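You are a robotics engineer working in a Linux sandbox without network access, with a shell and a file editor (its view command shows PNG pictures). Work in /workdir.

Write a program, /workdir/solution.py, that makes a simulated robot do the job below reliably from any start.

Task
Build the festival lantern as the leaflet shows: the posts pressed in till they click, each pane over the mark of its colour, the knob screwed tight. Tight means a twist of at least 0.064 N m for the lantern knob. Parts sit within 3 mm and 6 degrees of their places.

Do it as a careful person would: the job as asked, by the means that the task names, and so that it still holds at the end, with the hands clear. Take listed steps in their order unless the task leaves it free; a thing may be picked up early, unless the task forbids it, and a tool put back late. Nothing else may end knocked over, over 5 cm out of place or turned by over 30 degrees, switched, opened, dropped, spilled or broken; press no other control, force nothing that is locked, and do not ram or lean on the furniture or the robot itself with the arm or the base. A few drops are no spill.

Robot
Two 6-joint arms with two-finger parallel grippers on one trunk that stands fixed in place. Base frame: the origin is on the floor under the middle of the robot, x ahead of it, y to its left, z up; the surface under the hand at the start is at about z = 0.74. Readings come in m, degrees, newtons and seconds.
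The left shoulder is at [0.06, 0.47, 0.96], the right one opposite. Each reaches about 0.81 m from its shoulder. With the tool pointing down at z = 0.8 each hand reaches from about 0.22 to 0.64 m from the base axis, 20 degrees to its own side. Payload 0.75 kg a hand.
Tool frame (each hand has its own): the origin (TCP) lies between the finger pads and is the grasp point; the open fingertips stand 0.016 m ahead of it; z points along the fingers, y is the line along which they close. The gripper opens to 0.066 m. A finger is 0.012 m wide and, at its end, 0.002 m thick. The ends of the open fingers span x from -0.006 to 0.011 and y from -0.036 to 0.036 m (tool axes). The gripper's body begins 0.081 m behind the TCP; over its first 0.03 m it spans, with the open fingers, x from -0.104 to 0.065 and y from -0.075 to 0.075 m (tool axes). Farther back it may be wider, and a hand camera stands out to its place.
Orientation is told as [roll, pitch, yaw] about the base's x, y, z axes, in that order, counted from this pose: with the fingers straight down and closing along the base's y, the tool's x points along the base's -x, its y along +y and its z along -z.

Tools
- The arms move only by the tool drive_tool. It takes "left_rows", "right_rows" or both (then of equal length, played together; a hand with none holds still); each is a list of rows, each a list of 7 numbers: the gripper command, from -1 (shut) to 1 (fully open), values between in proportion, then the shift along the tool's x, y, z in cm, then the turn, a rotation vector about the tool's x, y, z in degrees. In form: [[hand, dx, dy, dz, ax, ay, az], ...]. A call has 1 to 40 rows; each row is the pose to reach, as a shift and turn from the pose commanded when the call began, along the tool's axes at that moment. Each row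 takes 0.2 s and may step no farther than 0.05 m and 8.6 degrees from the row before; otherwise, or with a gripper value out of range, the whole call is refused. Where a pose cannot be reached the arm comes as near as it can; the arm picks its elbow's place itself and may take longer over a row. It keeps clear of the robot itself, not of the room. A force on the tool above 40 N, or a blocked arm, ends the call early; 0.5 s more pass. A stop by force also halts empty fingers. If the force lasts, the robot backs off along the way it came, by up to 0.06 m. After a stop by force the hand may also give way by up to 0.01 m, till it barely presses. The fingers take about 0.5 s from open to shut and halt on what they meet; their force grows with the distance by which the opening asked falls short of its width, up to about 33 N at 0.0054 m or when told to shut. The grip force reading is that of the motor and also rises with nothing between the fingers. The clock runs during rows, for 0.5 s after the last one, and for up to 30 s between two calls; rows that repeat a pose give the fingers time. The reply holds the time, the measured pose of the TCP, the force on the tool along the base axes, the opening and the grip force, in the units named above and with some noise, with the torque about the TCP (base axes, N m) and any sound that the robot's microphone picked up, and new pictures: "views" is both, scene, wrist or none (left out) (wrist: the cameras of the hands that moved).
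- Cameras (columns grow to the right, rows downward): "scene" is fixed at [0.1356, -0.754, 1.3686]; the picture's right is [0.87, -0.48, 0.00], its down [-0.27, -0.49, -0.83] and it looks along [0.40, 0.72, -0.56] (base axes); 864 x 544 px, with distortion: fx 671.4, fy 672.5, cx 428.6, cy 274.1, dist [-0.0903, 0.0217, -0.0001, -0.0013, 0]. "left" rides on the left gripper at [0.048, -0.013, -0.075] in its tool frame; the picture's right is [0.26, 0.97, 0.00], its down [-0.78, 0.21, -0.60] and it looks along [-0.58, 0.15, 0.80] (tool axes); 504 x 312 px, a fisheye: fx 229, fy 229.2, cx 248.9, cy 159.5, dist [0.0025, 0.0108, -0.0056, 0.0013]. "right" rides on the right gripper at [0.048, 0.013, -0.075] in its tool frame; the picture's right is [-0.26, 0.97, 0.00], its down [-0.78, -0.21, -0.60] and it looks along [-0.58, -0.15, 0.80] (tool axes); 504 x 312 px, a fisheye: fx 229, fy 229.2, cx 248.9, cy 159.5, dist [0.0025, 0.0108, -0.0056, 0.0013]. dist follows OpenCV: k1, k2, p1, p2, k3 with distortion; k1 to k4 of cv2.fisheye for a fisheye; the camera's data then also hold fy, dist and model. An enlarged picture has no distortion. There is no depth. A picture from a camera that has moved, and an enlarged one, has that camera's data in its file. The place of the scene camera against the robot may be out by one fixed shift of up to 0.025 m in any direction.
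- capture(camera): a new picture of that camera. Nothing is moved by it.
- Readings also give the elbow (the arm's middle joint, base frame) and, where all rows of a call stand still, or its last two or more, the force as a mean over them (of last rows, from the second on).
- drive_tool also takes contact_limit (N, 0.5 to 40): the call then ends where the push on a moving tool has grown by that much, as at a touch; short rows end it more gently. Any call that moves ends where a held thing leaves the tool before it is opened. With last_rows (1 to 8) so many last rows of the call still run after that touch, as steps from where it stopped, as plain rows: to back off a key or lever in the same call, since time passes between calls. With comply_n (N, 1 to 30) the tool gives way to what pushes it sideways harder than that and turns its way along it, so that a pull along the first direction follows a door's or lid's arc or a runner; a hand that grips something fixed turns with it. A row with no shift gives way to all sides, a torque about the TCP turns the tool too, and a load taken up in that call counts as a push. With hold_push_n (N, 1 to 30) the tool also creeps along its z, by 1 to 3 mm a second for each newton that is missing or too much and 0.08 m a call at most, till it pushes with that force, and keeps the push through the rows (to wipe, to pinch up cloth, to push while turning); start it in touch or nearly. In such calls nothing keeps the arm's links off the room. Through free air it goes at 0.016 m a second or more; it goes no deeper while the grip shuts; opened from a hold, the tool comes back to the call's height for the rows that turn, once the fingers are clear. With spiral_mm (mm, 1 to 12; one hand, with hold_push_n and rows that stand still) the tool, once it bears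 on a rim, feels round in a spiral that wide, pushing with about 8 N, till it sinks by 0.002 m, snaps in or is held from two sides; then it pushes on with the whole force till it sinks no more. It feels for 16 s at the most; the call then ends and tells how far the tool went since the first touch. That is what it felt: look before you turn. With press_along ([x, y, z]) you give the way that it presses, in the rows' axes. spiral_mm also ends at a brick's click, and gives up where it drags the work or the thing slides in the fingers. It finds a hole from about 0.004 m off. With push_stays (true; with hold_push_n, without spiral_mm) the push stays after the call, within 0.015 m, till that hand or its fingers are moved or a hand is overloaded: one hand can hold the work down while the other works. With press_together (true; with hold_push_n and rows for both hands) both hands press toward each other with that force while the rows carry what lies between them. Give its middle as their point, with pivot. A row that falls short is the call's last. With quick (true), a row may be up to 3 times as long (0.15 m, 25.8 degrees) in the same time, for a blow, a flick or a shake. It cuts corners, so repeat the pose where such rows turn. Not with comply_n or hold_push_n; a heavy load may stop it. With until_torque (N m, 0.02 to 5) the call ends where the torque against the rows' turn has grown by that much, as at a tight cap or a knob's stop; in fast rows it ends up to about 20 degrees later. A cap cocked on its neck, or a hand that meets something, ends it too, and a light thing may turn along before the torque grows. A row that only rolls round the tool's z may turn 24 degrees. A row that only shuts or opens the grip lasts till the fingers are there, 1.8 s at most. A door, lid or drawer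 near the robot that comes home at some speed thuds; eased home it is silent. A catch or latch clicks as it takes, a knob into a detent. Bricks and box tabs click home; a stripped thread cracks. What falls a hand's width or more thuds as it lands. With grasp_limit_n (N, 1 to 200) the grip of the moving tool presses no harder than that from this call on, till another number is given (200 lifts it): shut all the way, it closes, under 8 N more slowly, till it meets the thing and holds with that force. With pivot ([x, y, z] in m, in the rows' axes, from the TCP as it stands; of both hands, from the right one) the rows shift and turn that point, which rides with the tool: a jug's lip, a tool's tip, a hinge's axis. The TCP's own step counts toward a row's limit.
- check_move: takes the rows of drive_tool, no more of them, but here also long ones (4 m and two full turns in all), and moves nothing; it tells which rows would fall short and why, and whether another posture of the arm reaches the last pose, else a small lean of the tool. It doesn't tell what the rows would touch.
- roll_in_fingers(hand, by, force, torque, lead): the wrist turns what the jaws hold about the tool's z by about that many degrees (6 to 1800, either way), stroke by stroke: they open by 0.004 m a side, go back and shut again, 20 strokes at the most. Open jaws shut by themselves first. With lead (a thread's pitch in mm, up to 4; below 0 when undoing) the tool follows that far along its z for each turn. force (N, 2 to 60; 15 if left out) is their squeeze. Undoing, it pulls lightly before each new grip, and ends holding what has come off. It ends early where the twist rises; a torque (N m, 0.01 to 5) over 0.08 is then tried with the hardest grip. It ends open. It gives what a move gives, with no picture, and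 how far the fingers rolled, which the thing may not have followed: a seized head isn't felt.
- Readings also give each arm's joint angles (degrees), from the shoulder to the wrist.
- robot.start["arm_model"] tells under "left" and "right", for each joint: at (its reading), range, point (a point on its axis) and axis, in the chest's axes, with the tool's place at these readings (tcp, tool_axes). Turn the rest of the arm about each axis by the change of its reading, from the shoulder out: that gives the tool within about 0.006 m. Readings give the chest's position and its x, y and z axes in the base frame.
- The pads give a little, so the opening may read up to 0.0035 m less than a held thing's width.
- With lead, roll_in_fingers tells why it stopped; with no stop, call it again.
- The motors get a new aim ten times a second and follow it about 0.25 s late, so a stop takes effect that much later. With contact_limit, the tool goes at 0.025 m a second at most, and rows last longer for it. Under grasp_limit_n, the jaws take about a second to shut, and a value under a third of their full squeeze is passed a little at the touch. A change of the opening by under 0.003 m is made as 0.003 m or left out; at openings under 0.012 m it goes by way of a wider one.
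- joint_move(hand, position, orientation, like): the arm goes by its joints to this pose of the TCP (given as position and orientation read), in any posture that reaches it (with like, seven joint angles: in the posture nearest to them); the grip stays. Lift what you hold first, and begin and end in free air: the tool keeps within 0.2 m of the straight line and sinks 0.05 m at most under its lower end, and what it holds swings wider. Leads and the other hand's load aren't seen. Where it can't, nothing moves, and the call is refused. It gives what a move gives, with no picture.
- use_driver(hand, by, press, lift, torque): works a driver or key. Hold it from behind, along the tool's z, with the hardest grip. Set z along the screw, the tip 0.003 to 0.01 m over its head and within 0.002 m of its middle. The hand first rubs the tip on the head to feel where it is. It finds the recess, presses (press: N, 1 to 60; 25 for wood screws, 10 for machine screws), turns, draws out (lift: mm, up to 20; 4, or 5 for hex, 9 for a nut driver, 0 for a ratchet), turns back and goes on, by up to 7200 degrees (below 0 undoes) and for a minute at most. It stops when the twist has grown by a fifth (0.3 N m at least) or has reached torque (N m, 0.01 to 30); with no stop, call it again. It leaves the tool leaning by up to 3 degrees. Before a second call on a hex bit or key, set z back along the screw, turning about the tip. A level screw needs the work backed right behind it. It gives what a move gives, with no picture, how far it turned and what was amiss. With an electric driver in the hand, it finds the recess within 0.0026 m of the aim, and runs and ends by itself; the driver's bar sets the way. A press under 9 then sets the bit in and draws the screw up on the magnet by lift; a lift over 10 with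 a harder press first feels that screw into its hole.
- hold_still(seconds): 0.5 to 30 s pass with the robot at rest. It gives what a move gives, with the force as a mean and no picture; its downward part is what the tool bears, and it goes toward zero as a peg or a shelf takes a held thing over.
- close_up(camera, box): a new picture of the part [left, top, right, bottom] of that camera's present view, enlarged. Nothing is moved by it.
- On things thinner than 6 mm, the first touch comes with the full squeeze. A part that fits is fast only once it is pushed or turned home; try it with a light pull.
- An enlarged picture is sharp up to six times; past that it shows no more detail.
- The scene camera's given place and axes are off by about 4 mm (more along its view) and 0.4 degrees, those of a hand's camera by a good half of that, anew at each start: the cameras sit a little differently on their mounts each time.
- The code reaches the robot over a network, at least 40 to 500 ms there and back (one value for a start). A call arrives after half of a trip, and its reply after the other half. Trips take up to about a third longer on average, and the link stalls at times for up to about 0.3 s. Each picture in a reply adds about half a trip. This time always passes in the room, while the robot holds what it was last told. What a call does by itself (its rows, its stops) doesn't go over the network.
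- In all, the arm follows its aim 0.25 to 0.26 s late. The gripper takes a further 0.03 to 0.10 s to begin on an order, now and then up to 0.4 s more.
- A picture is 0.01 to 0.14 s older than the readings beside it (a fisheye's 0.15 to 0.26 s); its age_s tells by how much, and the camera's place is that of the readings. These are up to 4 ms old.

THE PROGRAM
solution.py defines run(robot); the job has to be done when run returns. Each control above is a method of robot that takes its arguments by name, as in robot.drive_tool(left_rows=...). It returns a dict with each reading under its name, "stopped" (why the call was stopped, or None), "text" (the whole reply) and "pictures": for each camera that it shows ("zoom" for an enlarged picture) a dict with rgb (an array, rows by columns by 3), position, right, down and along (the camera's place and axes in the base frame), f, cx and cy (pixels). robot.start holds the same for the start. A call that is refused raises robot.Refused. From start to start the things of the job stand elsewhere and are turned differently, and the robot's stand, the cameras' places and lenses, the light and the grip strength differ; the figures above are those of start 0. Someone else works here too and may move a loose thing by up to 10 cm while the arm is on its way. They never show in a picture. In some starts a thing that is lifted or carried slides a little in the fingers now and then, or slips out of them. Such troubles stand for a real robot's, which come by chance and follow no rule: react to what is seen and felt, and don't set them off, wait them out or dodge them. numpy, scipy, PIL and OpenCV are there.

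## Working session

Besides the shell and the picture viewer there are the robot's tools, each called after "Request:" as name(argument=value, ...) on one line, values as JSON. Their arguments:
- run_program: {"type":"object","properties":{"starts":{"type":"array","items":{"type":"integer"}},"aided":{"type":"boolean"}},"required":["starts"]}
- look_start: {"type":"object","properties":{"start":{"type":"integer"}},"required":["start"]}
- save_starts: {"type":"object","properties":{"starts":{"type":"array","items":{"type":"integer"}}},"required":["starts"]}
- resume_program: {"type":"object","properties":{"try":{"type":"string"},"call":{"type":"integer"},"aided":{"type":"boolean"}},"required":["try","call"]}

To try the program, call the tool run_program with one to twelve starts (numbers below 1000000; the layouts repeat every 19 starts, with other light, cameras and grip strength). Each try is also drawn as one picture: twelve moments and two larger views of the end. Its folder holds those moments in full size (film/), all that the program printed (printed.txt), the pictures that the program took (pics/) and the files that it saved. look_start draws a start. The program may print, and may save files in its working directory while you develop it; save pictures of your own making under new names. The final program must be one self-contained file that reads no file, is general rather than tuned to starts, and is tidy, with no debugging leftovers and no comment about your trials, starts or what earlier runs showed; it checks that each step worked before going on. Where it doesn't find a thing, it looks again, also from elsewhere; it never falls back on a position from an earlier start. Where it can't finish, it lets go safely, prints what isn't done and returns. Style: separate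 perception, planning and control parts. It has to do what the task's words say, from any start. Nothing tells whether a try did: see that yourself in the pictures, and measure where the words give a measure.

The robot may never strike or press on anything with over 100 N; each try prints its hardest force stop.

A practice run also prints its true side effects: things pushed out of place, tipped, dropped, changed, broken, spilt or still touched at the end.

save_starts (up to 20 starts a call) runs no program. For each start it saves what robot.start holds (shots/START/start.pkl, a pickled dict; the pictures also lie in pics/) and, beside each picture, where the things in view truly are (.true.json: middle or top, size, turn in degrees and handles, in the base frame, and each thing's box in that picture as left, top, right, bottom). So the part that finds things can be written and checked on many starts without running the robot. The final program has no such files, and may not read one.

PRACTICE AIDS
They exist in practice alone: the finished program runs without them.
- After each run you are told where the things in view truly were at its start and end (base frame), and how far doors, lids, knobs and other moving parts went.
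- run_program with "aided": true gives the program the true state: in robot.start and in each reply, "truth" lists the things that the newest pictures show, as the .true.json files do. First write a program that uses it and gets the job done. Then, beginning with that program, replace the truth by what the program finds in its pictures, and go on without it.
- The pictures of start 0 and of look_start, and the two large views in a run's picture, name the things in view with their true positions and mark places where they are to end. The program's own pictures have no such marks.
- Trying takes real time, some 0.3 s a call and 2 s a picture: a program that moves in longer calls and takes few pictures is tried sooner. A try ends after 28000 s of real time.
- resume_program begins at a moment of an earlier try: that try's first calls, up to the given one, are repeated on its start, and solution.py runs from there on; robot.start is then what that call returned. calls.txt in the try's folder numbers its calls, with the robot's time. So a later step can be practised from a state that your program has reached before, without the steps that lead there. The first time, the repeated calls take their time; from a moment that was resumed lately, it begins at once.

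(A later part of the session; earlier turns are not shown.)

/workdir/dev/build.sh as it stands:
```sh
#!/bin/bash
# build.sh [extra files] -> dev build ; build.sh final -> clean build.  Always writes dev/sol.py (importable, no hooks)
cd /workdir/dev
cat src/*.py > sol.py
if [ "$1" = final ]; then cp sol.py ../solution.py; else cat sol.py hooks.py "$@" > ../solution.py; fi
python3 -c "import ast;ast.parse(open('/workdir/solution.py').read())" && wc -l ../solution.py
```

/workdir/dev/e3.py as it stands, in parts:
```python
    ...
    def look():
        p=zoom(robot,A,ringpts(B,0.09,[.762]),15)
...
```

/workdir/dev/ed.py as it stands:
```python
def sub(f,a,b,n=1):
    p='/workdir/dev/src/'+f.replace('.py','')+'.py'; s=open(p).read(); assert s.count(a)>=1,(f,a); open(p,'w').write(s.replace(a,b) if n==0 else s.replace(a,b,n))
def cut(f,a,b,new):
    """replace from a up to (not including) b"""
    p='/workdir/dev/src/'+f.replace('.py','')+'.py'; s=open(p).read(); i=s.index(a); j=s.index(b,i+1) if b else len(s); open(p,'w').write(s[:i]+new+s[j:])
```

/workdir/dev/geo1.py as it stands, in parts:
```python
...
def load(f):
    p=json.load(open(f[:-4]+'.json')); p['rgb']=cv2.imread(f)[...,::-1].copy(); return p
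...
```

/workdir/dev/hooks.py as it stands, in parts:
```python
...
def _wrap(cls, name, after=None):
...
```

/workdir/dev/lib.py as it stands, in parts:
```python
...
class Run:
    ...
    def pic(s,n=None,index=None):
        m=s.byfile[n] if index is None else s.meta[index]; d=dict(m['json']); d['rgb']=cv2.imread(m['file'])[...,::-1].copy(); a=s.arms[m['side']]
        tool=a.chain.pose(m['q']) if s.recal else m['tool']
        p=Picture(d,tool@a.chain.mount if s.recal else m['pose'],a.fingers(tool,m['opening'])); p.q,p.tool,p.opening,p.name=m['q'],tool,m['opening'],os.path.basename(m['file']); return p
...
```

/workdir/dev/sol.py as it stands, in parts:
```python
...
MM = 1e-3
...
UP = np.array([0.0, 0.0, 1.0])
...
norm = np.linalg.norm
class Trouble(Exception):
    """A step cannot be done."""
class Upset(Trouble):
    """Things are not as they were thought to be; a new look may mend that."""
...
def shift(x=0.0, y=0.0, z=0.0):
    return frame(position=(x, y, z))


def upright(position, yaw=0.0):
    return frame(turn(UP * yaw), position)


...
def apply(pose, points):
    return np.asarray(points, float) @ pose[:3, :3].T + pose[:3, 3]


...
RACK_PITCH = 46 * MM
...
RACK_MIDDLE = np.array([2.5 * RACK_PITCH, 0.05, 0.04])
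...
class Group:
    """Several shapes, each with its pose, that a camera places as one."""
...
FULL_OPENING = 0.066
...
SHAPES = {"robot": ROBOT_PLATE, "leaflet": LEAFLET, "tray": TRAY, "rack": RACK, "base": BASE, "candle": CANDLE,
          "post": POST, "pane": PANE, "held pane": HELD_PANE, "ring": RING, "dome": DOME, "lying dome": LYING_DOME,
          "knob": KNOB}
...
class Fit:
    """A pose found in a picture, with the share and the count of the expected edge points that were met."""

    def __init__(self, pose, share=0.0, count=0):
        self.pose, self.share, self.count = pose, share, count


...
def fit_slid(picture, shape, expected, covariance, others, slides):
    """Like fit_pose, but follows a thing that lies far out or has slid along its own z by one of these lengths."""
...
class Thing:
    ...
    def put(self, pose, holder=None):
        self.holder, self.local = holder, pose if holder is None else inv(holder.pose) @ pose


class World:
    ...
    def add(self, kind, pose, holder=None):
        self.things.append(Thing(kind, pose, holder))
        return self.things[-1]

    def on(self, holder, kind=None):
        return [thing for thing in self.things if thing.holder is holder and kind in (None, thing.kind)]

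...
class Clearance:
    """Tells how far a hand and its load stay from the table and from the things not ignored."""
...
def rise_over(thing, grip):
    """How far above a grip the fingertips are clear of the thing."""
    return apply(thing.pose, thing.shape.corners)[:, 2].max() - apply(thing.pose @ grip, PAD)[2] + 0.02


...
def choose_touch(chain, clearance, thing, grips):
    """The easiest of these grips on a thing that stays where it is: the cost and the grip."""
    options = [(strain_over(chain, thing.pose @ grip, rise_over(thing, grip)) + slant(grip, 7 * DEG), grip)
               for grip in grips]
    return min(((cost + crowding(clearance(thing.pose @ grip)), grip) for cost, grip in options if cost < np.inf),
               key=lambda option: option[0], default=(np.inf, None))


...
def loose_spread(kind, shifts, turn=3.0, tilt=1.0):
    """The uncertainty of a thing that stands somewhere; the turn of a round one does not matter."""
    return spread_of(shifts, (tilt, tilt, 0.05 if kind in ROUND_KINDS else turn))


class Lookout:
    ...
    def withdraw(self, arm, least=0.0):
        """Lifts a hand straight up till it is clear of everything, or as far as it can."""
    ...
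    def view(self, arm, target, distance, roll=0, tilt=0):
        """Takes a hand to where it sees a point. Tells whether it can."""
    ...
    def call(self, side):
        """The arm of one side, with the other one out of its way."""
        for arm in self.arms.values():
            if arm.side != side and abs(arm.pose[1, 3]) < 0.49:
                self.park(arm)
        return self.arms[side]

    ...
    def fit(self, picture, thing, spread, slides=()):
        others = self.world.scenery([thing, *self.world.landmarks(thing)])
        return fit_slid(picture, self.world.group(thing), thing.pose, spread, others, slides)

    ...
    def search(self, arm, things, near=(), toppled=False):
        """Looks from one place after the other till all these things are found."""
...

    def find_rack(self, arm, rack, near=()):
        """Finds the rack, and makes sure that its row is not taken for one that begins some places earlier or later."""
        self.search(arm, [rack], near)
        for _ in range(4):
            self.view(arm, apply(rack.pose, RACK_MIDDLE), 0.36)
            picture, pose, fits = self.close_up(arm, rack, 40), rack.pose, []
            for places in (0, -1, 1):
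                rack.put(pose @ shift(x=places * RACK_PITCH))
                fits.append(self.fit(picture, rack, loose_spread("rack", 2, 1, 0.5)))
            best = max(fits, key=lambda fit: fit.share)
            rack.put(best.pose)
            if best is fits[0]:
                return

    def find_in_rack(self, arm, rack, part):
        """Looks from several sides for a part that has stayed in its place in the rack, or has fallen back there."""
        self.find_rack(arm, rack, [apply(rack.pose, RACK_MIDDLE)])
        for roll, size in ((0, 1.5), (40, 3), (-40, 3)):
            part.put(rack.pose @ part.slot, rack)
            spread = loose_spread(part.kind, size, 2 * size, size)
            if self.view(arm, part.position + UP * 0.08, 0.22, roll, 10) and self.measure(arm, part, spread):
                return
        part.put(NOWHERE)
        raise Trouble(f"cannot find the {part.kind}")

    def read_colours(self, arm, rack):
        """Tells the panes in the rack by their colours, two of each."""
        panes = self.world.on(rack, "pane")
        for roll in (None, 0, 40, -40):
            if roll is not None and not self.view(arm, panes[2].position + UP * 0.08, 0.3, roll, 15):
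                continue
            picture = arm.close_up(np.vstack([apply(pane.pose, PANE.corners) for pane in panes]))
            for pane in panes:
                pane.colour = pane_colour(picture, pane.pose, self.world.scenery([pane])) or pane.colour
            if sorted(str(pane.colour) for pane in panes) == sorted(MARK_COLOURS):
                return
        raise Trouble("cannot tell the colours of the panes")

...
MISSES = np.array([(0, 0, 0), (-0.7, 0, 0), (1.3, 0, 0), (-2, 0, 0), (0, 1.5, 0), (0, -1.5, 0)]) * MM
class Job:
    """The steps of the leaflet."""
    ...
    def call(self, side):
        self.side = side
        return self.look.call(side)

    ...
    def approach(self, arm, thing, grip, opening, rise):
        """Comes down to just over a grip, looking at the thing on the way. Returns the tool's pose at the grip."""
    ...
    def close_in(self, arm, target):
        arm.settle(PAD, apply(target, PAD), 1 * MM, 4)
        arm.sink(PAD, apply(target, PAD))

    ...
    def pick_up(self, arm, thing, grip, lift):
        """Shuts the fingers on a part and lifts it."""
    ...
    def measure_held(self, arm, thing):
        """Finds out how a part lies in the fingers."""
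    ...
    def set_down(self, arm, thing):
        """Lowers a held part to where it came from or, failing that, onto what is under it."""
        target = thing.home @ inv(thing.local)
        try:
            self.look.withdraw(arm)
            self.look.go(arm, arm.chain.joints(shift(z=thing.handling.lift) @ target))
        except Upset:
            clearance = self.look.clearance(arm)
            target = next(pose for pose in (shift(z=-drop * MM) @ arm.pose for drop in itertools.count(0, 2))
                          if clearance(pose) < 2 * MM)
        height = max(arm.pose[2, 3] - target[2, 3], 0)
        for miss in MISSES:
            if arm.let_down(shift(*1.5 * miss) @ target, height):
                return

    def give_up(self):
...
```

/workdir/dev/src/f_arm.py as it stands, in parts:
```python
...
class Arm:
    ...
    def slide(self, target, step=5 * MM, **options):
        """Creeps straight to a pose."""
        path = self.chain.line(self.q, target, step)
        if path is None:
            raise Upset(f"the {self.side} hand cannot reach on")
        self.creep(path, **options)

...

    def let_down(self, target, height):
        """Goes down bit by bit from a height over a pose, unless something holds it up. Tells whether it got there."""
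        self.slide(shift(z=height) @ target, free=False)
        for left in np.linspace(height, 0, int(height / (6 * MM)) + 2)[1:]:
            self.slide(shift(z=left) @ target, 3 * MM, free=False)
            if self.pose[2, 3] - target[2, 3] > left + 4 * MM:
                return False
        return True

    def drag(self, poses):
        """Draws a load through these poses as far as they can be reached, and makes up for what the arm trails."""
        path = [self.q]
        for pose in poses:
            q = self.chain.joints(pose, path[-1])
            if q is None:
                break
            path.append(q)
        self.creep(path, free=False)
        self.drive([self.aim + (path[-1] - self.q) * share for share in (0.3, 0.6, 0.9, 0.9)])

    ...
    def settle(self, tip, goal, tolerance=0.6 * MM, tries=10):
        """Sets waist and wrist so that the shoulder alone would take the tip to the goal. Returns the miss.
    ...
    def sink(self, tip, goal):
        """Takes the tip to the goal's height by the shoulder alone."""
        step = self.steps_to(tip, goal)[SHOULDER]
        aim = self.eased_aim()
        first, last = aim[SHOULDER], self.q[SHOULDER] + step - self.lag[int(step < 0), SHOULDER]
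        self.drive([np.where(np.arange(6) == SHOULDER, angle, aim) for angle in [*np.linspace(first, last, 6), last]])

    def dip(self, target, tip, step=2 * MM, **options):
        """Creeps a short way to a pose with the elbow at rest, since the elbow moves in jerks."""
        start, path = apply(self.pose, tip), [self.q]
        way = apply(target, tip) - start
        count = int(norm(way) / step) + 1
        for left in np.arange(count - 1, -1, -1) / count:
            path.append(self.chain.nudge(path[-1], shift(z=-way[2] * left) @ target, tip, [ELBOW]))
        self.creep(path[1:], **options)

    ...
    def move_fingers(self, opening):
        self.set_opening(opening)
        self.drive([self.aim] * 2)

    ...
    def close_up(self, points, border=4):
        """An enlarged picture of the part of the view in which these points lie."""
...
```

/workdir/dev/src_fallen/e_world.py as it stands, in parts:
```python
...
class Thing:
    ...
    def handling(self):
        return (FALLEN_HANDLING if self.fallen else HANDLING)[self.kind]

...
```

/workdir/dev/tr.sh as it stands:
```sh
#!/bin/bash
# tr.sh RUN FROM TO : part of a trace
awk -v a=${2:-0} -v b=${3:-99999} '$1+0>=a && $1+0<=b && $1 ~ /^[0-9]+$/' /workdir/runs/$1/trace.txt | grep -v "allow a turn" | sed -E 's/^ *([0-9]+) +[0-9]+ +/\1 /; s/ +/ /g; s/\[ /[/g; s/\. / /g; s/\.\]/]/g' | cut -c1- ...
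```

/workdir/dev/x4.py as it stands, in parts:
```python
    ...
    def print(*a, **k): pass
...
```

View /workdir/tmp/a.png

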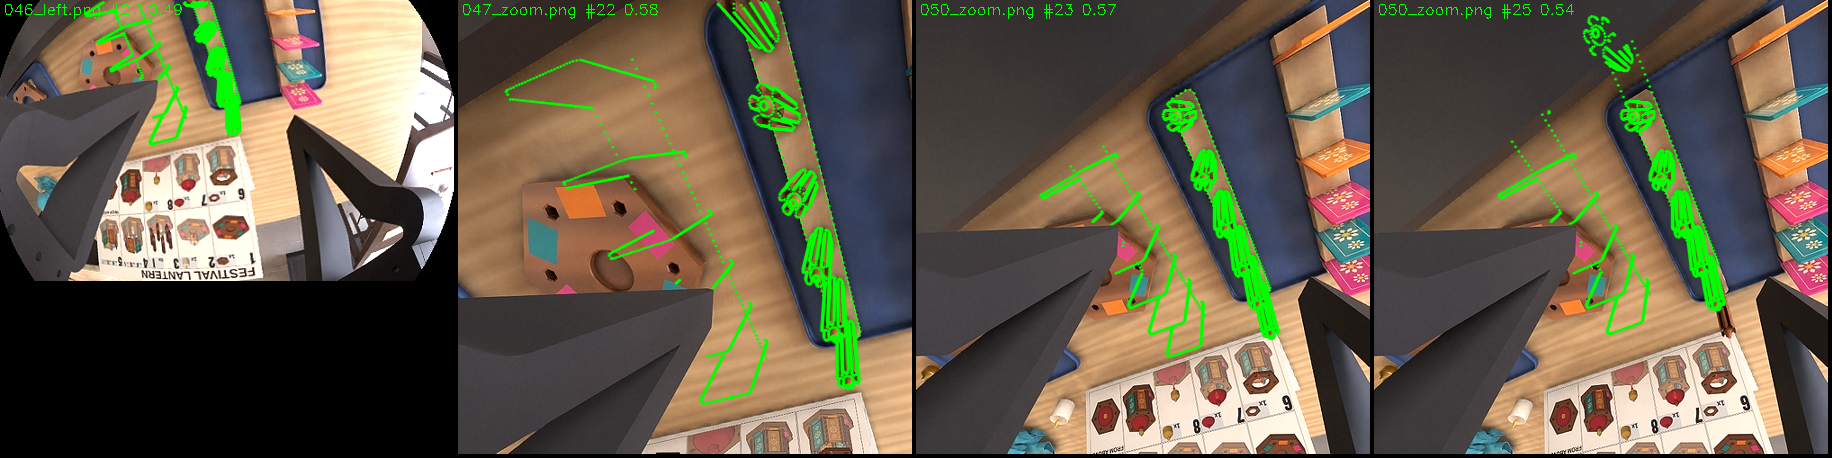

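```bash
cd /workdir/dev && grep -n "NOWHERE =\|RACK_MIDDLE\|RACK_PITCH" src/*.py; for r in 224 226; do grep -n "set_down" -A14 ../runs/047_start$r/trace.txt | grep -v "^--" | cut -d- -f2- | cut -c1-130 | grep "set_down\|creep\|move_f" | tr -s ' ' | head -64; done; grep -h "rack pic" ../runs/04[3567]*/trace.txt | awk '{print $8}' | sort -n | awk '{a[NR]=$1} END {print a[1],a[3],a[6],a[10],a[20],a[int(NR/2)],a[NR]}'
```

```text
src/b_shapes.py:15:RACK_PITCH = 46 * MM
src/b_shapes.py:18:RACK_MIDDLE = np.array([2.5 * RACK_PITCH, 0.05, 0.04])
src/e_world.py:1:NOWHERE = shift(5, 0, 0)
src/g_look.py:208:            self.view(arm, apply(rack.pose, RACK_MIDDLE), 0.36)
src/g_look.py:211:                rack.put(pose @ shift(x=places * RACK_PITCH))
src/g_look.py:220:        self.find_rack(arm, rack, [apply(rack.pose, RACK_MIDDLE)])
src/h_job.py:30:                self.world.add(kind, upright((RACK_PITCH * k, y, z), yaw), self.rack)
176: 110 198 > set_down left post
 111 200 creep 3 miss [-1.3 0. -2.6 0.1 0.2 0.2] F [ 0.4 -1.1 -1.7] op 16.6
 113 204 creep 1 miss [ 1.1 -1.4 5.5 -0.5 -0.5 0.1] F [ 1.3 0.3 -2.7] op 16.6
 114 206 creep 4 miss [ 1.8 -1.5 1.2 -0.2 -0.1 0.3] F [ 0.8 -0.1 1.1] op 16.6
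 115 207 creep 3 miss [ 1.7 -1.8 1.9 -0.3 -0.1 0.2] F [ 0.3 -0.2 0.9] op 16.6
 116 209 creep 3 miss [ 2.5 -1.6 2.1 0.1 -0.3 0.3] F [ 0.6 -1. 1.3] op 16.6
 117 210 creep 3 miss [ 1.2 -1.8 0.8 -0.1 0.2 0. ] F [0.3 0.4 1. ] op 16.6
 118 212 creep 3 miss [ 1.5 -1.4 1.3 0.2 0. 0.5] F [-1.4 0.8 2. ] op 16.6
 119 213 creep 3 miss [ 1.5 -1.9 2.1 0. 0.1 -0.1] F [-0.9 -0.3 0.8] op 16.6
 120 214 move_fingers op 36.4 f 0
 121 217 creep 8 miss [ 0.1 0.3 6.3 -0.8 -0.8 0.4] F [ 0.6 -0.3 -2.6] op 36.4
 122 218 creep 4 miss [-0.8 1.1 6. -0.7 -0.9 -0. ] F [ 0.2 -0.7 -2.2] op 36.4
292: 180 316 > set_down left post
 181 318 creep 3 miss [ 0.3 0.6 -0.4 0. -0.1 0. ] F [-0.1 -1.6 -2.6] op 16.6
 183 324 creep 1 miss [ 1. -0.1 1.4 -0. -0.1 -0.3] F [-1.8 1. -0.8] op 16.6
 184 325 creep 3 miss [ 0.1 -0. 1.1 -0.1 -0.1 -0.2] F [ 0.9 -0.4 0.6] op 16.6
 185 327 creep 3 miss [ 0.2 -0.3 1.2 -0.1 -0.1 -0.2] F [-0.5 0.4 1.6] op 16.6
 186 328 creep 3 miss [ 0. -0.4 1. -0.2 -0.1 -0.2] F [ 0.6 -0.2 1.4] op 16.6
 187 330 creep 3 miss [-0.5 -0.7 1.3 -0.2 -0.1 -0.2] F [-0.5 -0.6 1.1] op 16.6
 188 331 creep 3 miss [-0.4 -0.7 0.4 -0.2 0.1 -0.4] F [0.3 0.3 1.3] op 16.6
 189 332 creep 2 miss [-0. -0.7 0.6 -0.2 -0. -0. ] F [-0.1 0.2 1.2] op 16.6
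 190 334 creep 2 miss [-0.2 -1.2 1.4 -0.2 0.1 -0.1] F [0.6 0.4 0.5] op 16.6
 191 335 creep 3 miss [ 0.7 -0.2 0.9 -0.2 0.1 0. ] F [0.3 0.6 1.8] op 16.6
 192 336 move_fingers op 36.4 f 0
 193 339 creep 8 miss [ 1.5 -0.3 6.8 -0.5 -1. 0.1] F [ 0.5 -0.6 -2.7] op 36.4
738: 409 676 > set_down left pane
 410 678 creep 3 miss [-0.3 0.2 0.4 -0.2 0.1 0.2] F [-0.1 -0.5 -2.3] op 2.2
 412 687 creep 1 miss [ 1.1 -0.8 0.6 -0.1 -0.3 0.1] F [-3.3 -0.6 -1.2] op 2.2
 413 688 creep 3 miss [ 1.9 -1. 1.9 -0.1 -0.2 -0.1] F [ 0.3 -0.4 1.4] op 2.2
 414 690 creep 3 miss [ 1.8 -0. 1.7 0.1 -0.4 0.3] F [0.4 0.7 1.8] op 2.2
 415 691 creep 3 miss [ 1.7 -0.1 2.2 0. -0.6 0.1] F [ 0.3 -0.2 1.7] op 2.2
 416 692 creep 3 miss [ 2.2 -0.1 3. -0.1 -0.8 -0. ] F [-0.1 -0.2 8.2] op 2.2
 417 694 creep 3 miss [ 5. -0.2 8.3 -0.3 -1.6 -0. ] F [-2.2 0.8 20.3] op 2.2
 418 696 creep 4 miss [ 0.4 -0.2 5.1 -0.3 -1.1 0.1] F [ 0. -0.4 -2.4] op 2.2
 419 697 creep 4 miss [ 1.4 -0.7 1. -0.1 -0.3 -0.3] F [0.2 0.5 1.8] op 2.2
 420 699 creep 3 miss [ 1.4 -0.7 0.8 -0.1 -0.3 -0.2] F [0.3 0.2 0.6] op 2.2
 421 700 creep 3 miss [ 2.1 0.4 1.3 -0.1 -0.3 0. ] F [-0.6 -0.3 1.3] op 2.2
 422 702 creep 3 miss [ 2.3 0.4 3.2 -0.2 -0.7 0.2] F [-1.5 0.8 9.5] op 2.2
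 423 703 creep 3 miss [ 4.9 -0.3 8.6 -0.4 -1.3 0.2] F [-2.8 2.3 19.6] op 2.2
167: 101 192 > set_down left post
 102 193 creep 2 miss [-0.5 0.9 -3.1 0.4 -0.1 -0.2] F [-0.9 0.2 -1.9] op 16.7
 104 199 creep 1 miss [ 0.5 -0.6 1. -0.2 -0. 0.2] F [-0.9 2.6 -0.3] op 16.7
 105 200 creep 3 miss [-0.4 1. -1. -0. 0.1 -0.1] F [0. 0.9 0.7] op 16.7
 106 202 creep 2 miss [-0.5 1.1 -0.4 -0.1 -0. 0.1] F [ 0.1 -1.4 1.4] op 16.7
 107 203 creep 2 miss [-0.7 1.2 -0.9 -0. 0. -0. ] F [-0.3 0.3 1.2] op 16.7
 108 204 creep 2 miss [ 0.5 -1.2 1.1 -0.6 -0. 0. ] F [-0.2 -0.3 0.7] op 16.7
 109 206 creep 3 miss [-0.4 1.3 -2.1 -0.2 -0.2 0.2] F [1.3 0.6 0.4] op 16.7
 110 207 creep 2 miss [ 0. -2.1 0.3 -0.6 -0. -0.5] F [-0.6 2.3 0.7] op 16.7
 111 209 creep 3 miss [-0.6 0.1 0.4 -0.5 -0.1 -0.1] F [ 0.2 -1. 1.7] op 16.7
 112 210 move_fingers op 36.5 f 0
 113 213 creep 8 miss [ 0.9 -0.1 3.9 -0.7 -0.3 0.2] F [ 0.2 0.2 -1.5] op 36.5
325: 193 351 > set_down left post
 194 353 creep 3 miss [ 0.9 0.8 -2.9 0.2 -0. 0.3] F [ 1. -0.6 -2.6] op 16.7
 196 359 creep 1 miss [ 0.2 -2.1 1.7 -0.3 -0.2 0.1] F [-1.2 2.1 -1.1] op 16.7
 197 360 creep 3 miss [ 0.2 0.9 0. -0.2 -0.1 0.2] F [-0.4 -0.2 0.9] op 16.7
 198 362 creep 3 miss [ 0.2 1.1 -0.1 -0.2 -0.1 0.3] F [ 0.1 -0.8 1.5] op 16.7
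 199 363 creep 2 miss [-0.1 0.7 0.6 -0.2 -0.1 0.1] F [ 0.2 -0.5 2.3] op 16.7
 200 365 creep 3 miss [ 0. 0.4 0.8 -0.2 -0.1 0.1] F [-0.5 0.3 1. ] op 16.7
 201 366 creep 3 miss [-0.7 0.8 0.6 -0.2 -0. -0. ] F [ 1.3 -0.4 1.1] op 16.7
 202 368 creep 3 miss [-0. 0.3 1.2 -0. -0.1 0.1] F [ 0. -0.1 1.7] op 16.7
 203 369 creep 3 miss [-0.1 0.1 0.4 0.1 -0. -0. ] F [ 0.6 -0.4 1.6] op 16.7
 204 371 move_fingers op 36.5 f 0
 205 373 creep 8 miss [-0. -1.7 6.1 -0.9 -0.3 0. ] F [ 0.7 -0.3 -2.3] op 36.5
818: 441 755 > set_down left pane
 442 756 creep 3 miss [-0.9 -0.5 1.9 0. -0.2 -0. ] F [ 0.9 -0.2 -1.6] op 2.1
 444 762 creep 1 miss [ 0.1 -0.3 -0.7 -0.1 -0.3 -0.2] F [-1. 1.9 -0.4] op 2.1
 445 763 creep 2 miss [ 0.7 0. 0.6 -0.4 -0.1 0.4] F [0.4 0.8 2.2] op 2.1
 446 765 creep 3 miss [-0.2 -0.4 0.4 0.2 -0.2 -0.1] F [0. 1.2 0.4] op 2.1
 447 766 creep 3 miss [ 1.5 -0.9 2.4 -0.3 -0.1 -0.2] F [-0.6 1. 10.6] op 2.1
 448 768 creep 3 miss [ 5.4 -2.1 8.1 -0.8 -1. -0.2] F [-1. 6.1 28.8] op 2.4
 449 770 creep 4 miss [ 1.2 -1.5 5.2 -1.1 -0.8 -0.1] F [ 0.2 -0.1 -1.6] op 2.1
 450 771 creep 4 miss [-0.1 -1.3 1.4 -0.2 -0.1 -0.2] F [ 0.1 -0.6 1.4] op 2.1
 451 773 creep 3 miss [ 1. -0.4 1.6 -0.4 -0.2 0.3] F [-0.1 -0.3 1.3] op 2.1
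 452 774 creep 3 miss [ 0.8 -0.7 0.7 -0.1 -0. -0. ] F [-0.3 0.1 1.2] op 2.1
 453 776 creep 3 miss [ 0.3 -1. 0.6 -0.3 -0.1 -0.1] F [ 0.1 -0.2 0.9] op 2.1
 454 778 creep 3 miss [ 0.5 -1.3 0.8 -0.3 -0.1 -0.1] F [0. 0.2 0.3] op 2.1
 455 779 creep 3 miss [1.2 0.1 0. 0.1 0.2 0.2] F [-0.3 -0.6 1. ] op 2.1
935: 512 878 > set_down left pane
 513 880 creep 3 miss [-0. -0.1 -3.3 0.4 -0.2 0.2] F [-2. 4.6 -1.9] op 2.1
 515 885 creep 1 miss [ 0.2 0.7 -1.1 -0. -0. -0.2] F [-1.5 1.7 0.5] op 2.1
 516 887 creep 2 miss [ 0.8 -0.6 1.1 -0. -0. 0.3] F [0.8 0.8 1.3] op 2.1
 517 888 creep 3 miss [ 0.6 -0.6 1.3 -0.1 -0.2 0. ] F [ 0. -0.6 1.5] op 2.1
 518 890 creep 3 miss [ 1.9 -0.8 3. -0.3 -0.4 0.3] F [-1.3 2.1 9. ] op 2.1
 519 892 creep 4 miss [ 4.3 -2.6 8.7 -0.9 -1.1 0.5] F [-2.6 4.1 20.4] op 2.2
 520 893 creep 4 miss [ 0.3 -0.1 4.7 -0.5 -0.9 0.1] F [ 0.5 0.3 -2.3] op 2.1
 521 895 creep 4 miss [-0.1 0.8 0.3 0.2 -0.2 0.1] F [-0.5 0.9 1. ] op 2.1
 522 896 creep 3 miss [ 1.2 0. 1.4 0.1 -0.3 0.3] F [-0.3 -0.2 0.7] op 2.1
 523 898 creep 3 miss [ 1.8 -0.4 3.4 -0.1 -0.5 0.4] F [-1. 1.4 7. ] op 2.1
 524 900 creep 4 miss [ 5.7 -1.7 8.8 -0.9 -1.2 0.7] F [-2.2 4.5 22.6] op 2.2
 525 902 creep 4 miss [ 0. -0.7 5. -0.6 -1.1 -0.1] F [ 1.2 0.1 -2.9] op 2.1
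 526 904 creep 4 miss [ 0.2 0.1 1. -0.2 -0.1 0.3] F [-0.2 -0.1 1.7] op 2.1
1062: 592 1019 > set_down left pane
 593 1020 creep 3 miss [ 0.9 -0.4 -2.9 0.2 -0.1 -0. ] F [-2.4 4.3 -2. ] op 2.1
 595 1027 creep 1 miss [-1. -0. -1.2 0.1 0.1 -0.1] F [ 0.5 -1.2 0.1] op 2.1
 596 1028 creep 2 miss [-0.5 0.8 -1.6 0.2 0.2 0. ] F [ 1. -0.1 0.8] op 2.1
 597 1030 creep 2 miss [-0.2 0.9 -0.8 0.1 0.2 -0. ] F [-0.4 0.3 1.3] op 2.1
 598 1031 creep 2 miss [ 0.2 0.8 2.2 -0.1 -0. -0.1] F [-0.8 1.7 8.8] op 2.1
 599 1033 creep 3 miss [ 3. 0.4 7.8 -0.5 -0.7 -0.1] F [-1.7 2.4 18.3] op 2.2
 600 1034 creep 4 miss [ 1.5 -0.8 5. -0.4 -0.8 0.2] F [ 0.3 0.1 -1.5] op 2.1
 601 1036 creep 4 miss [-0.3 0.3 -1. 0.2 -0.1 -0.2] F [ 0.2 -0.9 0.5] op 2.1
 602 1038 creep 2 miss [-0.2 0.3 -0.5 0.2 -0.1 -0.1] F [ 0.9 -1.1 1.2] op 2.1
 603 1039 creep 2 miss [ 1.1 0.4 2.1 -0.1 -0.4 -0.3] F [-0.2 0.5 10.8] op 2.1
 604 1040 creep 3 miss [ 3.8 0.3 7.7 -0.3 -1. 0. ] F [-0.8 3.5 18.8] op 2.4
0.25 0.27 0.35 0.39 0.43 0.62 0.81
```

```bash
cd /workdir && W=140 dev/tr.sh 047_start208 445 456 | head -34; W=140 dev/tr.sh 047_start189 400 408 | head -20; W=140 dev/tr.sh 047_start217 582 590 | head -20; grep -n -A12 LEAN runs/047_start208/trace.txt | cut -c1-150 | tr -s ' '
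```

```text
445 settle miss 0.92 calls 1 wl -0.04 q [43 18 108 13 47 -55]
446 sink [1.5 1.4 6.4] F [1.3 -0.7 -1.3]
446 > pick_up left pane 0.0300
447 move_fingers op 2.2 f 30
448 creep 7 miss [1.6 -0.3 7 -0.5 -1.1 -0.1] F [0.9 -0.5 -2.5] op 2.2
448 > put_in left pane
448 > line_up left pane
449 fit#171 held pane pic 449 share 0.70 n 75 [-1.4 -8.7 1.3 -4.3 0.6 -0.3] at [352.6 156.9 781.7]
449 fit#172 held pane pic 449 share 0.69 n 72 [-1.3 -9.9 4 -5.6 0.4 -0.1] at [352.7 155.6 784.5]
449 RAISE Upset the pane is not in the fingers
449 > take_stock
450 creep 4 miss [1.8 0.3 6.6 -0.3 -0.9 -0 ] F [1.2 -0.1 -2.2] op 2.2
451 go [240.6 27.3 996.9] [68 18 79 1 74 0]
452 fit#173 base pic 452 share 0.70 n 584 [0.1 -0.1 0.2 -0 0 0 ] at [289.2 -92.4 760.4]
452 > set_pane
452 > mount left pane
452 > put_in left pane
452 > line_up left pane
453 fit#174 held pane pic 453 share 0.70 n 76 [2.9 -7.9 0.4 -3.8 -1.4 -0 ] at [240.8 26.9 878.9]
453 fit#175 held pane pic 453 share 0.72 n 76 [3.2 -9.3 2.4 -4.8 -1.8 -0.1] at [241.1 25.6 880.9]
453 LEAN 1
454 go [244.1 -61.5 1009 ] [69 44 33 7 98 -54]
455 fit#176 base pic 455 share 0.74 n 1005 [0.4 -0.8 0.1 0.1 0.1 -0.1] at [289.6 -93.2 760.5]
456 fit#177 held pane pic 456 share 0.69 n 73 [1.7 1.4 -0.3 0.7 -0.9 0.2] at [249.6 -60.1 892.6]
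456 fit#178 held pane pic 456 share 0.93 n 107 [2.6 9 -0.1 4.6 -1.3 0.4] at [250.5 -52.5 892.8]
400 sink [2.1 -0.8 4.1] F [0.9 -1.4 -1.4]
400 > pick_up left pane 0.0300
401 move_fingers op 2.0 f 27
402 creep 7 miss [0.9 -1.8 5.5 -0.4 -0.5 -0.1] F [-0.1 -0.5 -1.3] op 2.0
402 > put_in left pane
402 > line_up left pane
403 fit#168 held pane pic 403 share 0.70 n 76 [-0.5 -4 -3.3 -3.3 0.1 0.6] at [397 158.7 783.6]
403 fit#169 held pane pic 403 share 0.71 n 77 [-0.3 -4.5 -5.2 -3.1 0.2 0.5] at [397.2 158.1 781.6]
403 RAISE Upset the pane is not in the fingers
403 > take_stock
404 creep 4 miss [0.9 -0.5 5.7 -0.3 -0.4 -0.2] F [-0.3 -0.7 -2 ] op 2.0
405 go [245.2 9.7 981.6] [68 22 78 1 72 -0]
406 fit#170 base pic 406 share 0.78 n 658 [-0.3 0 0.1 -0.1 0 -0.2] at [285.8 -93.5 760.5]
406 > set_pane
406 > mount left pane
406 > put_in left pane
406 > line_up left pane
407 fit#171 held pane pic 407 share 0.90 n 102 [-1.6 0.2 -4.4 -0.8 0.2 0.2] at [240.9 17.1 869.1]
408 go [297.7 -39.3 1006.4] [68 44 35 -10 97 61]
582 fit#209 knob pic 582 share 0.84 n 62 [-1.3 0.8 0.6 0.2 -0.7 -0 ] at [457 -200.6 744.5]
583 creep 5 miss [0.4 0.2 1.4 0.6 -0.2 -0.4] F [-0.3 -0.5 0.9] op 44.5
584 creep 3 miss [1.8 1 -0.3 0.1 -0.1 -0.2] F [-2.5 -2.4 1.1] op 44.5
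584 INJECT 0.003
584 > close_in right
584 settle miss 0.21 calls 0 wl -0.23 q [33 35 94 4 41 -7]
585 sink [-0.2 -0.4 0.3] F [-2.6 -0.6 1.1]
585 > pick_up right knob 0.0250
586 move_fingers op 0.0 f 26
588 move_fingers op 43.8 f 0
589 creep 5 miss [1.1 0.1 3.8 0.2 -0.5 -0.3] F [0.6 0.2 -2.5] op 43.8
589 RAISE Upset the fingers missed the knob
589 > take_stock
590 creep 4 miss [0.1 -0.8 1.3 -0 -0.1 -0 ] F [-0.1 1 -1.8] op 43.8
866: 453 718 LEAN 1
867- 454 722 go [ 244.1 -61.5 1009. ] [ 69. 44. 33. 7. 98. -54.]
868- 455 722 fit#176 base pic 455 share 0.74 n 1005 [ 0.4 -0.8 0.1 0.1 0.1 -0.1] at [289.6 -93.2 760.5]
869- 456 722 fit#177 held pane pic 456 share 0.69 n 73 [ 1.7 1.4 -0.3 0.7 -0.9 0.2] at [249.6 -60.1 892.6]
870- 456 722 fit#178 held pane pic 456 share 0.93 n 107 [ 2.6 9. -0.1 4.6 -1.3 0.4] at [250.5 -52.5 892.8]
871- 457 725 creep 3 miss [ 0.3 0. 1.7 -0.1 -0.1 0.2] F [ 2.6 -7.8 1. ] op 2.2
872- 458 727 creep 3 miss [ 0.6 1.1 -0.5 -0.1 -0.1 0.2] F [ 2.8 -5.8 1.1] op 2.2
873- 458 727 > lower left pane
874- 458 727 > enter left pane
875- 461 730 settle miss 0.42 calls 3 wl -0.27 q [ 68. 38. 46. 10. 87. -57.]
876- 462 732 sink [ 1.2 -1. 4.8] F [-0.8 3.9 5.9]
877- 462 732 height 107.8
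878- 462 732 < enter True
```

```bash
cd /workdir/dev && python3 - <<'E'
from ed import *
cut('g_look','''    def find_rack(self''','''    def find_in_rack(''','''    def find_rack(self, arm, rack):
        """Finds the rack, and makes sure that its row of posts is not taken one place on or the wrong way round."""
        self.search(arm, [rack], [apply(rack.pose, RACK_MIDDLE)])
        for _ in range(4):
            self.view(arm, apply(rack.pose, RACK_MIDDLE), 0.36)
            picture, pose, fits = self.close_up(arm, rack, 40), rack.pose, []
            for places, angle in ((0, 0), (-1, 0), (1, 0), (5, np.pi)):
                rack.put(pose @ upright((places * RACK_PITCH, 0, 0), angle))
                fits.append(self.fit(picture, rack, loose_spread("rack", 2, 1, 0.5)))
            best = max(fits, key=lambda fit: fit.share)
            rack.put(best.pose)
            if best is fits[0]:
                return

''')
sub('g_look','''self.find_rack(arm, rack, [apply(rack.pose, RACK_MIDDLE)])''','''self.find_rack(arm, rack)''')
sub('g_look','''raise Trouble("cannot tell the colours''','''raise Upset("cannot tell the colours''')
cut('f_arm','''    def let_down(self''','''    def drag(self''','')
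sub('f_arm','''    def dip(self''','''    def let_down(self, target, tip, height):
        """Sinks bit by bit from a height over a pose, unless something holds the tip up. Tells whether it got there."""
        self.slide(shift(z=height) @ target, free=False)
        for left in np.linspace(height, 0, int(height / (8 * MM)) + 2)[1:]:
            goal = apply(target, tip) + UP * left
            self.settle(tip, goal, tries=4)
            self.sink(tip, goal)
            if apply(self.pose, tip)[2] > goal[2] + 4 * MM:
                return False
        return True

    def dip(self''')
sub('h_job','''        height = max(arm.pose[2, 3] - target[2, 3], 0)
        for miss in MISSES:
            if arm.let_down(shift(*1.5 * miss) @ target, height):
                return
''','''        tip, height = apply(thing.local, thing.handling.foot), max(arm.pose[2, 3] - target[2, 3], 0)
        for aside in (0, 0.7, -0.7, 1.4, -1.4, 2.1, -2.1):
            if arm.let_down(target @ shift(y=aside * MM), tip, height):
                return
''')
E
./build.sh; cat > m76.py <<'E'
# replay find_rack's comparison with the half-turned hypothesis on stored pictures
from lib import *
for f in sorted(glob.glob('/workdir/runs/04[3567]*/log.pkl')):
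    r=Run(f[:-8]); fs=[ft for ft in r.fits if ft['members'][0][0]=='rack']; seen=set(); out=[]
    for a,b in zip(fs,fs[2:]):
        if a['call']==b['call'] and a['call'] not in seen and 'zoom' in r.meta[a['index'][0]].get('file',''):
            seen.add(a['call']); p=r.pic(index=a['index'][0]); others=[(SHAPES[k],T) for k,T in a['others'] if k]
            g=fit_slid(p,Group([(SHAPES[k],T) for k,T in a['members']]),a['expected']@upright((5*RACK_PITCH,0,0),np.pi),a['cov'],others,())
            out.append('%.2f/%d vs %.2f/%d'%(a['share'],a['count'],g.share,g.count))
    print(f.split('/')[-2][1:].replace('_start','/'),*out,end=' | ')
E
python3 m76.py
```

```text
2665 ../solution.py
43/205 0.71/1441 vs 0.67/1112 | 43/208 0.69/1423 vs 0.61/1224 | 43/209 0.73/1496 vs 0.67/1202 | 43/210 0.75/1538 vs 0.66/1286 | 43/214 0.71/1455 vs 0.63/1256 | 43/215 0.68/1425 vs 0.59/1209 | 43/218 0.67/1361 vs 0.58/1142 | 43/221 0.74/1489 vs 0.66/1238 | 45/222 0.76/1551 vs 0.69/1325 | 45/223 0.74/1525 vs 0.67/1219 | 45/224 0.69/1365 vs 0.65/1055 | 45/225 0.63/1286 vs 0.55/1062 0.76/1546 vs 0.65/1268 | 45/226 0.70/1418 vs 0.62/1191 | 45/227 0.65/1348 vs 0.57/1144 | 45/228 0.75/1526 vs 0.68/1209 | 45/229 0.73/1534 vs 0.65/1305 | 45/230 0.65/1325 vs 0.57/1129 | 45/231 0.69/1398 vs 0.62/1135 | 45/232 0.56/1140 vs 0.54/952 0.68/1365 vs 0.61/1090 0.79/1624 vs 0.70/1323 | 45/233 0.73/1503 vs 0.65/1267 | 46/217 0.69/1394 vs 0.63/1108 | 46/224 0.68/1342 vs 0.63/1027 | 46/226 0.71/1417 vs 0.63/1197 | 46/227 0.66/1355 vs 0.58/1162 | 46/228 0.75/1527 vs 0.68/1200 | 46/231 0.69/1392 vs 0.61/1126 0.77/319 vs 0.46/105 | 46/232 0.56/1138 vs 0.53/939 0.68/1390 vs 0.61/1110 0.78/1616 vs 0.69/1314 | 46/233 0.74/1527 vs 0.66/1295 | 47/189 0.66/1390 vs 0.58/1178 | 47/208 0.69/1423 vs 0.61/1224 | 47/214 0.70/1438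 vs 0.62/1238 | 47/217 0.69/1385 vs 0.63/1104 | 47/224 0.68/1340 vs 0.63/1018 0.68/1258 vs 0.61/822 0.70/1139 vs 0.50/529 0.68/342 vs 0.37/66 | 47/226 0.70/1414 vs 0.63/1204 0.70/1275 vs 0.60/934 0.71/1233 vs 0.49/607 0.81/345 vs 0.57/127 0.81/314 vs 0.67/118 0.78/269 vs 0.63/108 | 47/227 0.65/1354 vs 0.57/1151 | 47/232 0.57/990 vs 0.71/1170 | 
```

```bash
cd /workdir/dev && cat > m77.py <<'E'
import pickle,glob,numpy as np
worst=[]
for f in sorted(glob.glob('/workdir/runs/0[34]*/log.pkl')):
    fs=[ft for ft in pickle.load(open(f,'rb'))['fits'] if ft['members'][0][0]=='rack']
    for t in zip(fs,fs[1:],fs[2:]):
        if t[0]['call']==t[2]['call'] and abs(np.linalg.norm(t[0]['expected'][:3,3]-t[1]['expected'][:3,3])-.046)<.002:
            s=np.array([x['share'] for x in t]); c=s*[x['count'] for x in t]; i=s.argmax()
            worst.append((round(c[i]/np.delete(c,i).max(),2),round(s[i]/np.delete(s,i).max(),2),f.split('/')[-2],s.round(2).tolist()))
print(len(worst)); [print(w) for w in sorted(worst)[:6]]
E
python3 m77.py
```

```text
163
(np.float64(1.08), np.float64(1.06), '030_start146', [0.61, 0.57, 0.47])
(np.float64(1.08), np.float64(1.08), '042_start202', [0.83, 0.77, 0.68])
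(np.float64(1.1), np.float64(1.06), '047_start232', [0.57, 0.52, 0.54])
(np.float64(1.11), np.float64(1.06), '047_start226', [0.81, 0.77, 0.73])
(np.float64(1.12), np.float64(1.01), '047_start226', [0.7, 0.69, 0.6])
(np.float64(1.12), np.float64(1.09), '033_start160', [0.67, 0.61, 0.61])
```

```bash
cd /workdir/dev && python3 - <<'E'
from ed import *
sub('g_look','''            best = max(fits, key=lambda fit: fit.share)
            rack.put(best.pose)''','''            best = max(fits, key=lambda fit: fit.share * fit.count)
            rack.put(best.pose)''')
E
cat > x_setdown.py <<'E'


def _trial(self):
    for pane in self.world.on(self.rack, 'pane')[:5:2]:
        arm = self.call('left'); grip = choose_touch(arm.chain, Clearance(self.world, 0.024, ignore=[pane]), pane, pane.handling.grips)[1]
        self.close_in(arm, self.approach(arm, pane, grip, pane.handling.opening, rise_over(pane, grip)))
        self.pick_up(arm, pane, grip, pane.handling.lift); self.measure_held(arm, pane)
        self.set_down(arm, pane); pane.put(pane.pose, self.rack)
        arm.move_fingers(min(arm.opening + 0.02, FULL_OPENING)); self.look.withdraw(arm, 0.03)
Job._trial = _trial
_wrap(Arm, 'let_down', lambda s, r, n, *a: '%s calls %d' % (r, n))
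def prepare(job):
    job.steps = job.steps[:1] + [('trial', job._trial)] + job.steps[-1:]
E
./build.sh x_setdown.py
```

```text
2678 ../solution.py
```

Request:
run_program(starts=[232,308,327,302], aided=true)

```text
start 232: the program ran to its end; ended at 303 s after 195 calls; force stops 0; side effects: none; picture: runs/048_start232/film.png
truly, at the start (base frame, m): lantern base middle [0.314, 0.054, 0.751], turned -107.0 degrees; electric candle middle [0.535, -0.259, 0.769], turned 61.0 degrees; pink lantern pane middle [0.364, 0.379, 0.796], turned -94.0 degrees; orange lantern pane middle [0.226, 0.39, 0.796], turned -94.0 degrees; teal lantern pane middle [0.41, 0.376, 0.796], turned -94.0 degrees; pink lantern pane middle [0.456, 0.372, 0.796], turned -94.0 degrees; orange lantern pane middle [0.318, 0.383, 0.796], turned -94.0 degrees; teal lantern pane middle [0.272, 0.386, 0.796], turned -94.0 degrees; lantern crown ring middle [0.262, -0.24, 0.757], turned -90.0 degrees; lantern dome middle [0.398, -0.24, 0.776], turned -90.0 degrees; lantern post middle [0.217, 0.27, 0.81], turned -94.0 degrees; lantern post middle [0.263, 0.266, 0.81], turned -94.0 degrees; lantern post middle [0.309, 0.263, 0.81], turned -94.0 degrees; lantern post middle [0.355, 0.259, 0.81], turned -94.0 degrees; lantern post middle [0.401, 0.256, 0.81], turned -94.0 degrees; lantern post middle [0.447, 0.252, 0.81], turned -94.0 degrees
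truly, at the end (base frame, m): lantern base middle [0.314, 0.054, 0.751], turned -107.0 degrees; electric candle middle [0.535, -0.259, 0.769], turned 61.0 degrees; pink lantern pane middle [0.373, 0.376, 0.796], turned -95.0 degrees; orange lantern pane middle [0.238, 0.385, 0.796], turned -95.0 degrees; teal lantern pane middle [0.421, 0.372, 0.796], turned -95.0 degrees; pink lantern pane middle [0.465, 0.368, 0.796], turned -95.0 degrees; orange lantern pane middle [0.33, 0.38, 0.796], turned -95.0 degrees; teal lantern pane middle [0.284, 0.383, 0.796], turned -95.0 degrees; lantern crown ring middle [0.262, -0.24, 0.757], turned -90.0 degrees; lantern dome middle [0.398, -0.24, 0.776], turned -90.0 degrees; lantern post middle [0.226, 0.268, 0.81], turned -95.0 degrees; lantern post middle [0.272, 0.264, 0.81], turned -95.0 degrees; lantern post middle [0.317, 0.26, 0.81], turned -95.0 degrees; lantern post middle [0.363, 0.256, 0.81], turned -95.0 degrees; lantern post middle [0.409, 0.252, 0.81], turned -95.0 degrees; lantern post middle [0.455, 0.249, 0.81], turned -95.0 degrees
The lantern is built and its knob is tight.
left to do 0 []
real 482 s pics 39 cpu 34

start 308: the program ran to its end; ended at 466 s after 242 calls; force stops 0; side effects: none; picture: runs/048_start308/film.png
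truly, at the start (base frame, m): lantern base middle [0.314, 0.054, 0.751], turned -107.0 degrees; electric candle middle [0.535, -0.259, 0.769], turned 61.0 degrees; pink lantern pane middle [0.364, 0.379, 0.796], turned -94.0 degrees; orange lantern pane middle [0.226, 0.39, 0.796], turned -94.0 degrees; teal lantern pane middle [0.41, 0.376, 0.796], turned -94.0 degrees; pink lantern pane middle [0.456, 0.372, 0.796], turned -94.0 degrees; orange lantern pane middle [0.318, 0.383, 0.796], turned -94.0 degrees; teal lantern pane middle [0.272, 0.386, 0.796], turned -94.0 degrees; lantern crown ring middle [0.262, -0.24, 0.757], turned -90.0 degrees; lantern dome middle [0.398, -0.24, 0.776], turned -90.0 degrees; lantern post middle [0.217, 0.27, 0.81], turned -94.0 degrees; lantern post middle [0.263, 0.266, 0.81], turned -94.0 degrees; lantern post middle [0.309, 0.263, 0.81], turned -94.0 degrees; lantern post middle [0.355, 0.259, 0.81], turned -94.0 degrees; lantern post middle [0.401, 0.256, 0.81], turned -94.0 degrees; lantern post middle [0.447, 0.252, 0.81], turned -94.0 degrees
truly, at the end (base frame, m): lantern base middle [0.314, 0.054, 0.751], turned -107.0 degrees; electric candle middle [0.535, -0.259, 0.769], turned 61.0 degrees; pink lantern pane middle [0.368, 0.377, 0.796], turned -95.0 degrees; orange lantern pane middle [0.231, 0.387, 0.796], turned -95.0 degrees; teal lantern pane middle [0.414, 0.372, 0.796], turned -95.0 degrees; pink lantern pane middle [0.46, 0.369, 0.796], turned -95.0 degrees; orange lantern pane middle [0.298, 0.382, 0.809], turned -95.0 degrees; teal lantern pane middle [0.275, 0.385, 0.796], turned -95.0 degrees; lantern crown ring middle [0.262, -0.24, 0.757], turned -90.0 degrees; lantern dome middle [0.398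, -0.24, 0.776], turned -90.0 degrees; lantern post middle [0.221, 0.269, 0.81], turned -95.0 degrees; lantern post middle [0.267, 0.265, 0.81], turned -95.0 degrees; lantern post middle [0.312, 0.261, 0.81], turned -95.0 degrees; lantern post middle [0.358, 0.258, 0.81], turned -95.0 degrees; lantern post middle [0.404, 0.254, 0.81], turned -95.0 degrees; lantern post middle [0.45, 0.25, 0.81], turned -95.0 degrees
The lantern is built and its knob is tight.
left to do 0 []
real 696 s pics 40 cpu 37

start 327: the program ran to its end; ended at 341 s after 199 calls; force stops 0; side effects: none; picture: runs/048_start327/film.png
truly, at the start (base frame, m): lantern base middle [0.314, 0.054, 0.751], turned -107.0 degrees; electric candle middle [0.535, -0.259, 0.769], turned 61.0 degrees; pink lantern pane middle [0.364, 0.379, 0.796], turned -94.0 degrees; orange lantern pane middle [0.226, 0.39, 0.796], turned -94.0 degrees; teal lantern pane middle [0.41, 0.376, 0.796], turned -94.0 degrees; pink lantern pane middle [0.456, 0.372, 0.796], turned -94.0 degrees; orange lantern pane middle [0.318, 0.383, 0.796], turned -94.0 degrees; teal lantern pane middle [0.272, 0.386, 0.796], turned -94.0 degrees; lantern crown ring middle [0.262, -0.24, 0.757], turned -90.0 degrees; lantern dome middle [0.398, -0.24, 0.776], turned -90.0 degrees; lantern post middle [0.217, 0.27, 0.81], turned -94.0 degrees; lantern post middle [0.263, 0.266, 0.81], turned -94.0 degrees; lantern post middle [0.309, 0.263, 0.81], turned -94.0 degrees; lantern post middle [0.355, 0.259, 0.81], turned -94.0 degrees; lantern post middle [0.401, 0.256, 0.81], turned -94.0 degrees; lantern post middle [0.447, 0.252, 0.81], turned -94.0 degrees
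truly, at the end (base frame, m): lantern base middle [0.314, 0.054, 0.751], turned -107.0 degrees; electric candle middle [0.535, -0.259, 0.769], turned 61.0 degrees; pink lantern pane middle [0.375, 0.374, 0.796], turned -94.0 degrees; orange lantern pane middle [0.24, 0.385, 0.796], turned -94.0 degrees; teal lantern pane middle [0.423, 0.372, 0.796], turned -94.0 degrees; pink lantern pane middle [0.467, 0.368, 0.796], turned -94.0 degrees; orange lantern pane middle [0.332, 0.379, 0.796], turned -94.0 degrees; teal lantern pane middle [0.283, 0.38, 0.796], turned -94.0 degrees; lantern crown ring middle [0.262, -0.24, 0.757], turned -90.0 degrees; lantern dome middle [0.398, -0.24, 0.776], turned -90.0 degrees; lantern post middle [0.229, 0.264, 0.81], turned -94.0 degrees; lantern post middle [0.275, 0.261, 0.81], turned -94.0 degrees; lantern post middle [0.321, 0.258, 0.81], turned -94.0 degrees; lantern post middle [0.367, 0.255, 0.81], turned -94.0 degrees; lantern post middle [0.412, 0.251, 0.81], turned -94.0 degrees; lantern post middle [0.458, 0.248, 0.81], turned -94.0 degrees
The lantern is built and its knob is tight.
left to do 0 []
real 537 s pics 40 cpu 36

start 302: the program ran to its end; ended at 366 s after 227 calls; force stops 0; side effects: none; picture: runs/048_start302/film.png
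truly, at the start (base frame, m): lantern base middle [0.355, -0.099, 0.751], turned 87.0 degrees; electric candle middle [0.397, -0.257, 0.773], turned -108.0 degrees; pink lantern pane middle [0.361, 0.26, 0.796], turned -95.0 degrees; orange lantern pane middle [0.224, 0.271, 0.796], turned -95.0 degrees; teal lantern pane middle [0.407, 0.256, 0.796], turned -95.0 degrees; pink lantern pane middle [0.453, 0.253, 0.796], turned -95.0 degrees; orange lantern pane middle [0.316, 0.264, 0.796], turned -95.0 degrees; teal lantern pane middle [0.27, 0.268, 0.796], turned -95.0 degrees; lantern crown ring middle [0.262, -0.34, 0.757], turned -90.0 degrees; lantern dome middle [0.41, -0.365, 0.777], turned 117.0 degrees; lantern post middle [0.214, 0.152, 0.81], turned -95.0 degrees; lantern post middle [0.26, 0.148, 0.81], turned -95.0 degrees; lantern post middle [0.306, 0.144, 0.81], turned -95.0 degrees; lantern post middle [0.352, 0.141, 0.81], turned -95.0 degrees; lantern post middle [0.397, 0.137, 0.81], turned -95.0 degrees; lantern post middle [0.443, 0.133, 0.81], turned -95.0 degrees
truly, at the end (base frame, m): lantern base middle [0.355, -0.099, 0.751], turned 87.0 degrees; electric candle middle [0.397, -0.257, 0.773], turned -108.0 degrees; pink lantern pane middle [0.365, 0.259, 0.796], turned -95.0 degrees; orange lantern pane middle [0.228, 0.271, 0.796], turned -95.0 degrees; teal lantern pane middle [0.411, 0.256, 0.796], turned -95.0 degrees; pink lantern pane middle [0.457, 0.251, 0.796], turned -95.0 degrees; orange lantern pane middle [0.32, 0.261, 0.796], turned -95.0 degrees; teal lantern pane middle [0.274, 0.266, 0.796], turned -95.0 degrees; lantern crown ring middle [0.262, -0.34, 0.757], turned -90.0 degrees; lantern dome middle [0.41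, -0.365, 0.777], turned 117.0 degrees; lantern post middle [0.218, 0.151, 0.81], turned -95.0 degrees; lantern post middle [0.263, 0.147, 0.81], turned -95.0 degrees; lantern post middle [0.309, 0.143, 0.81], turned -95.0 degrees; lantern post middle [0.355, 0.139, 0.81], turned -95.0 degrees; lantern post middle [0.401, 0.135, 0.81], turned -95.0 degrees; lantern post middle [0.447, 0.131, 0.81], turned -95.0 degrees
The lantern is built and its knob is tight.
left to do 0 []
real 534 s pics 38 cpu 34
```

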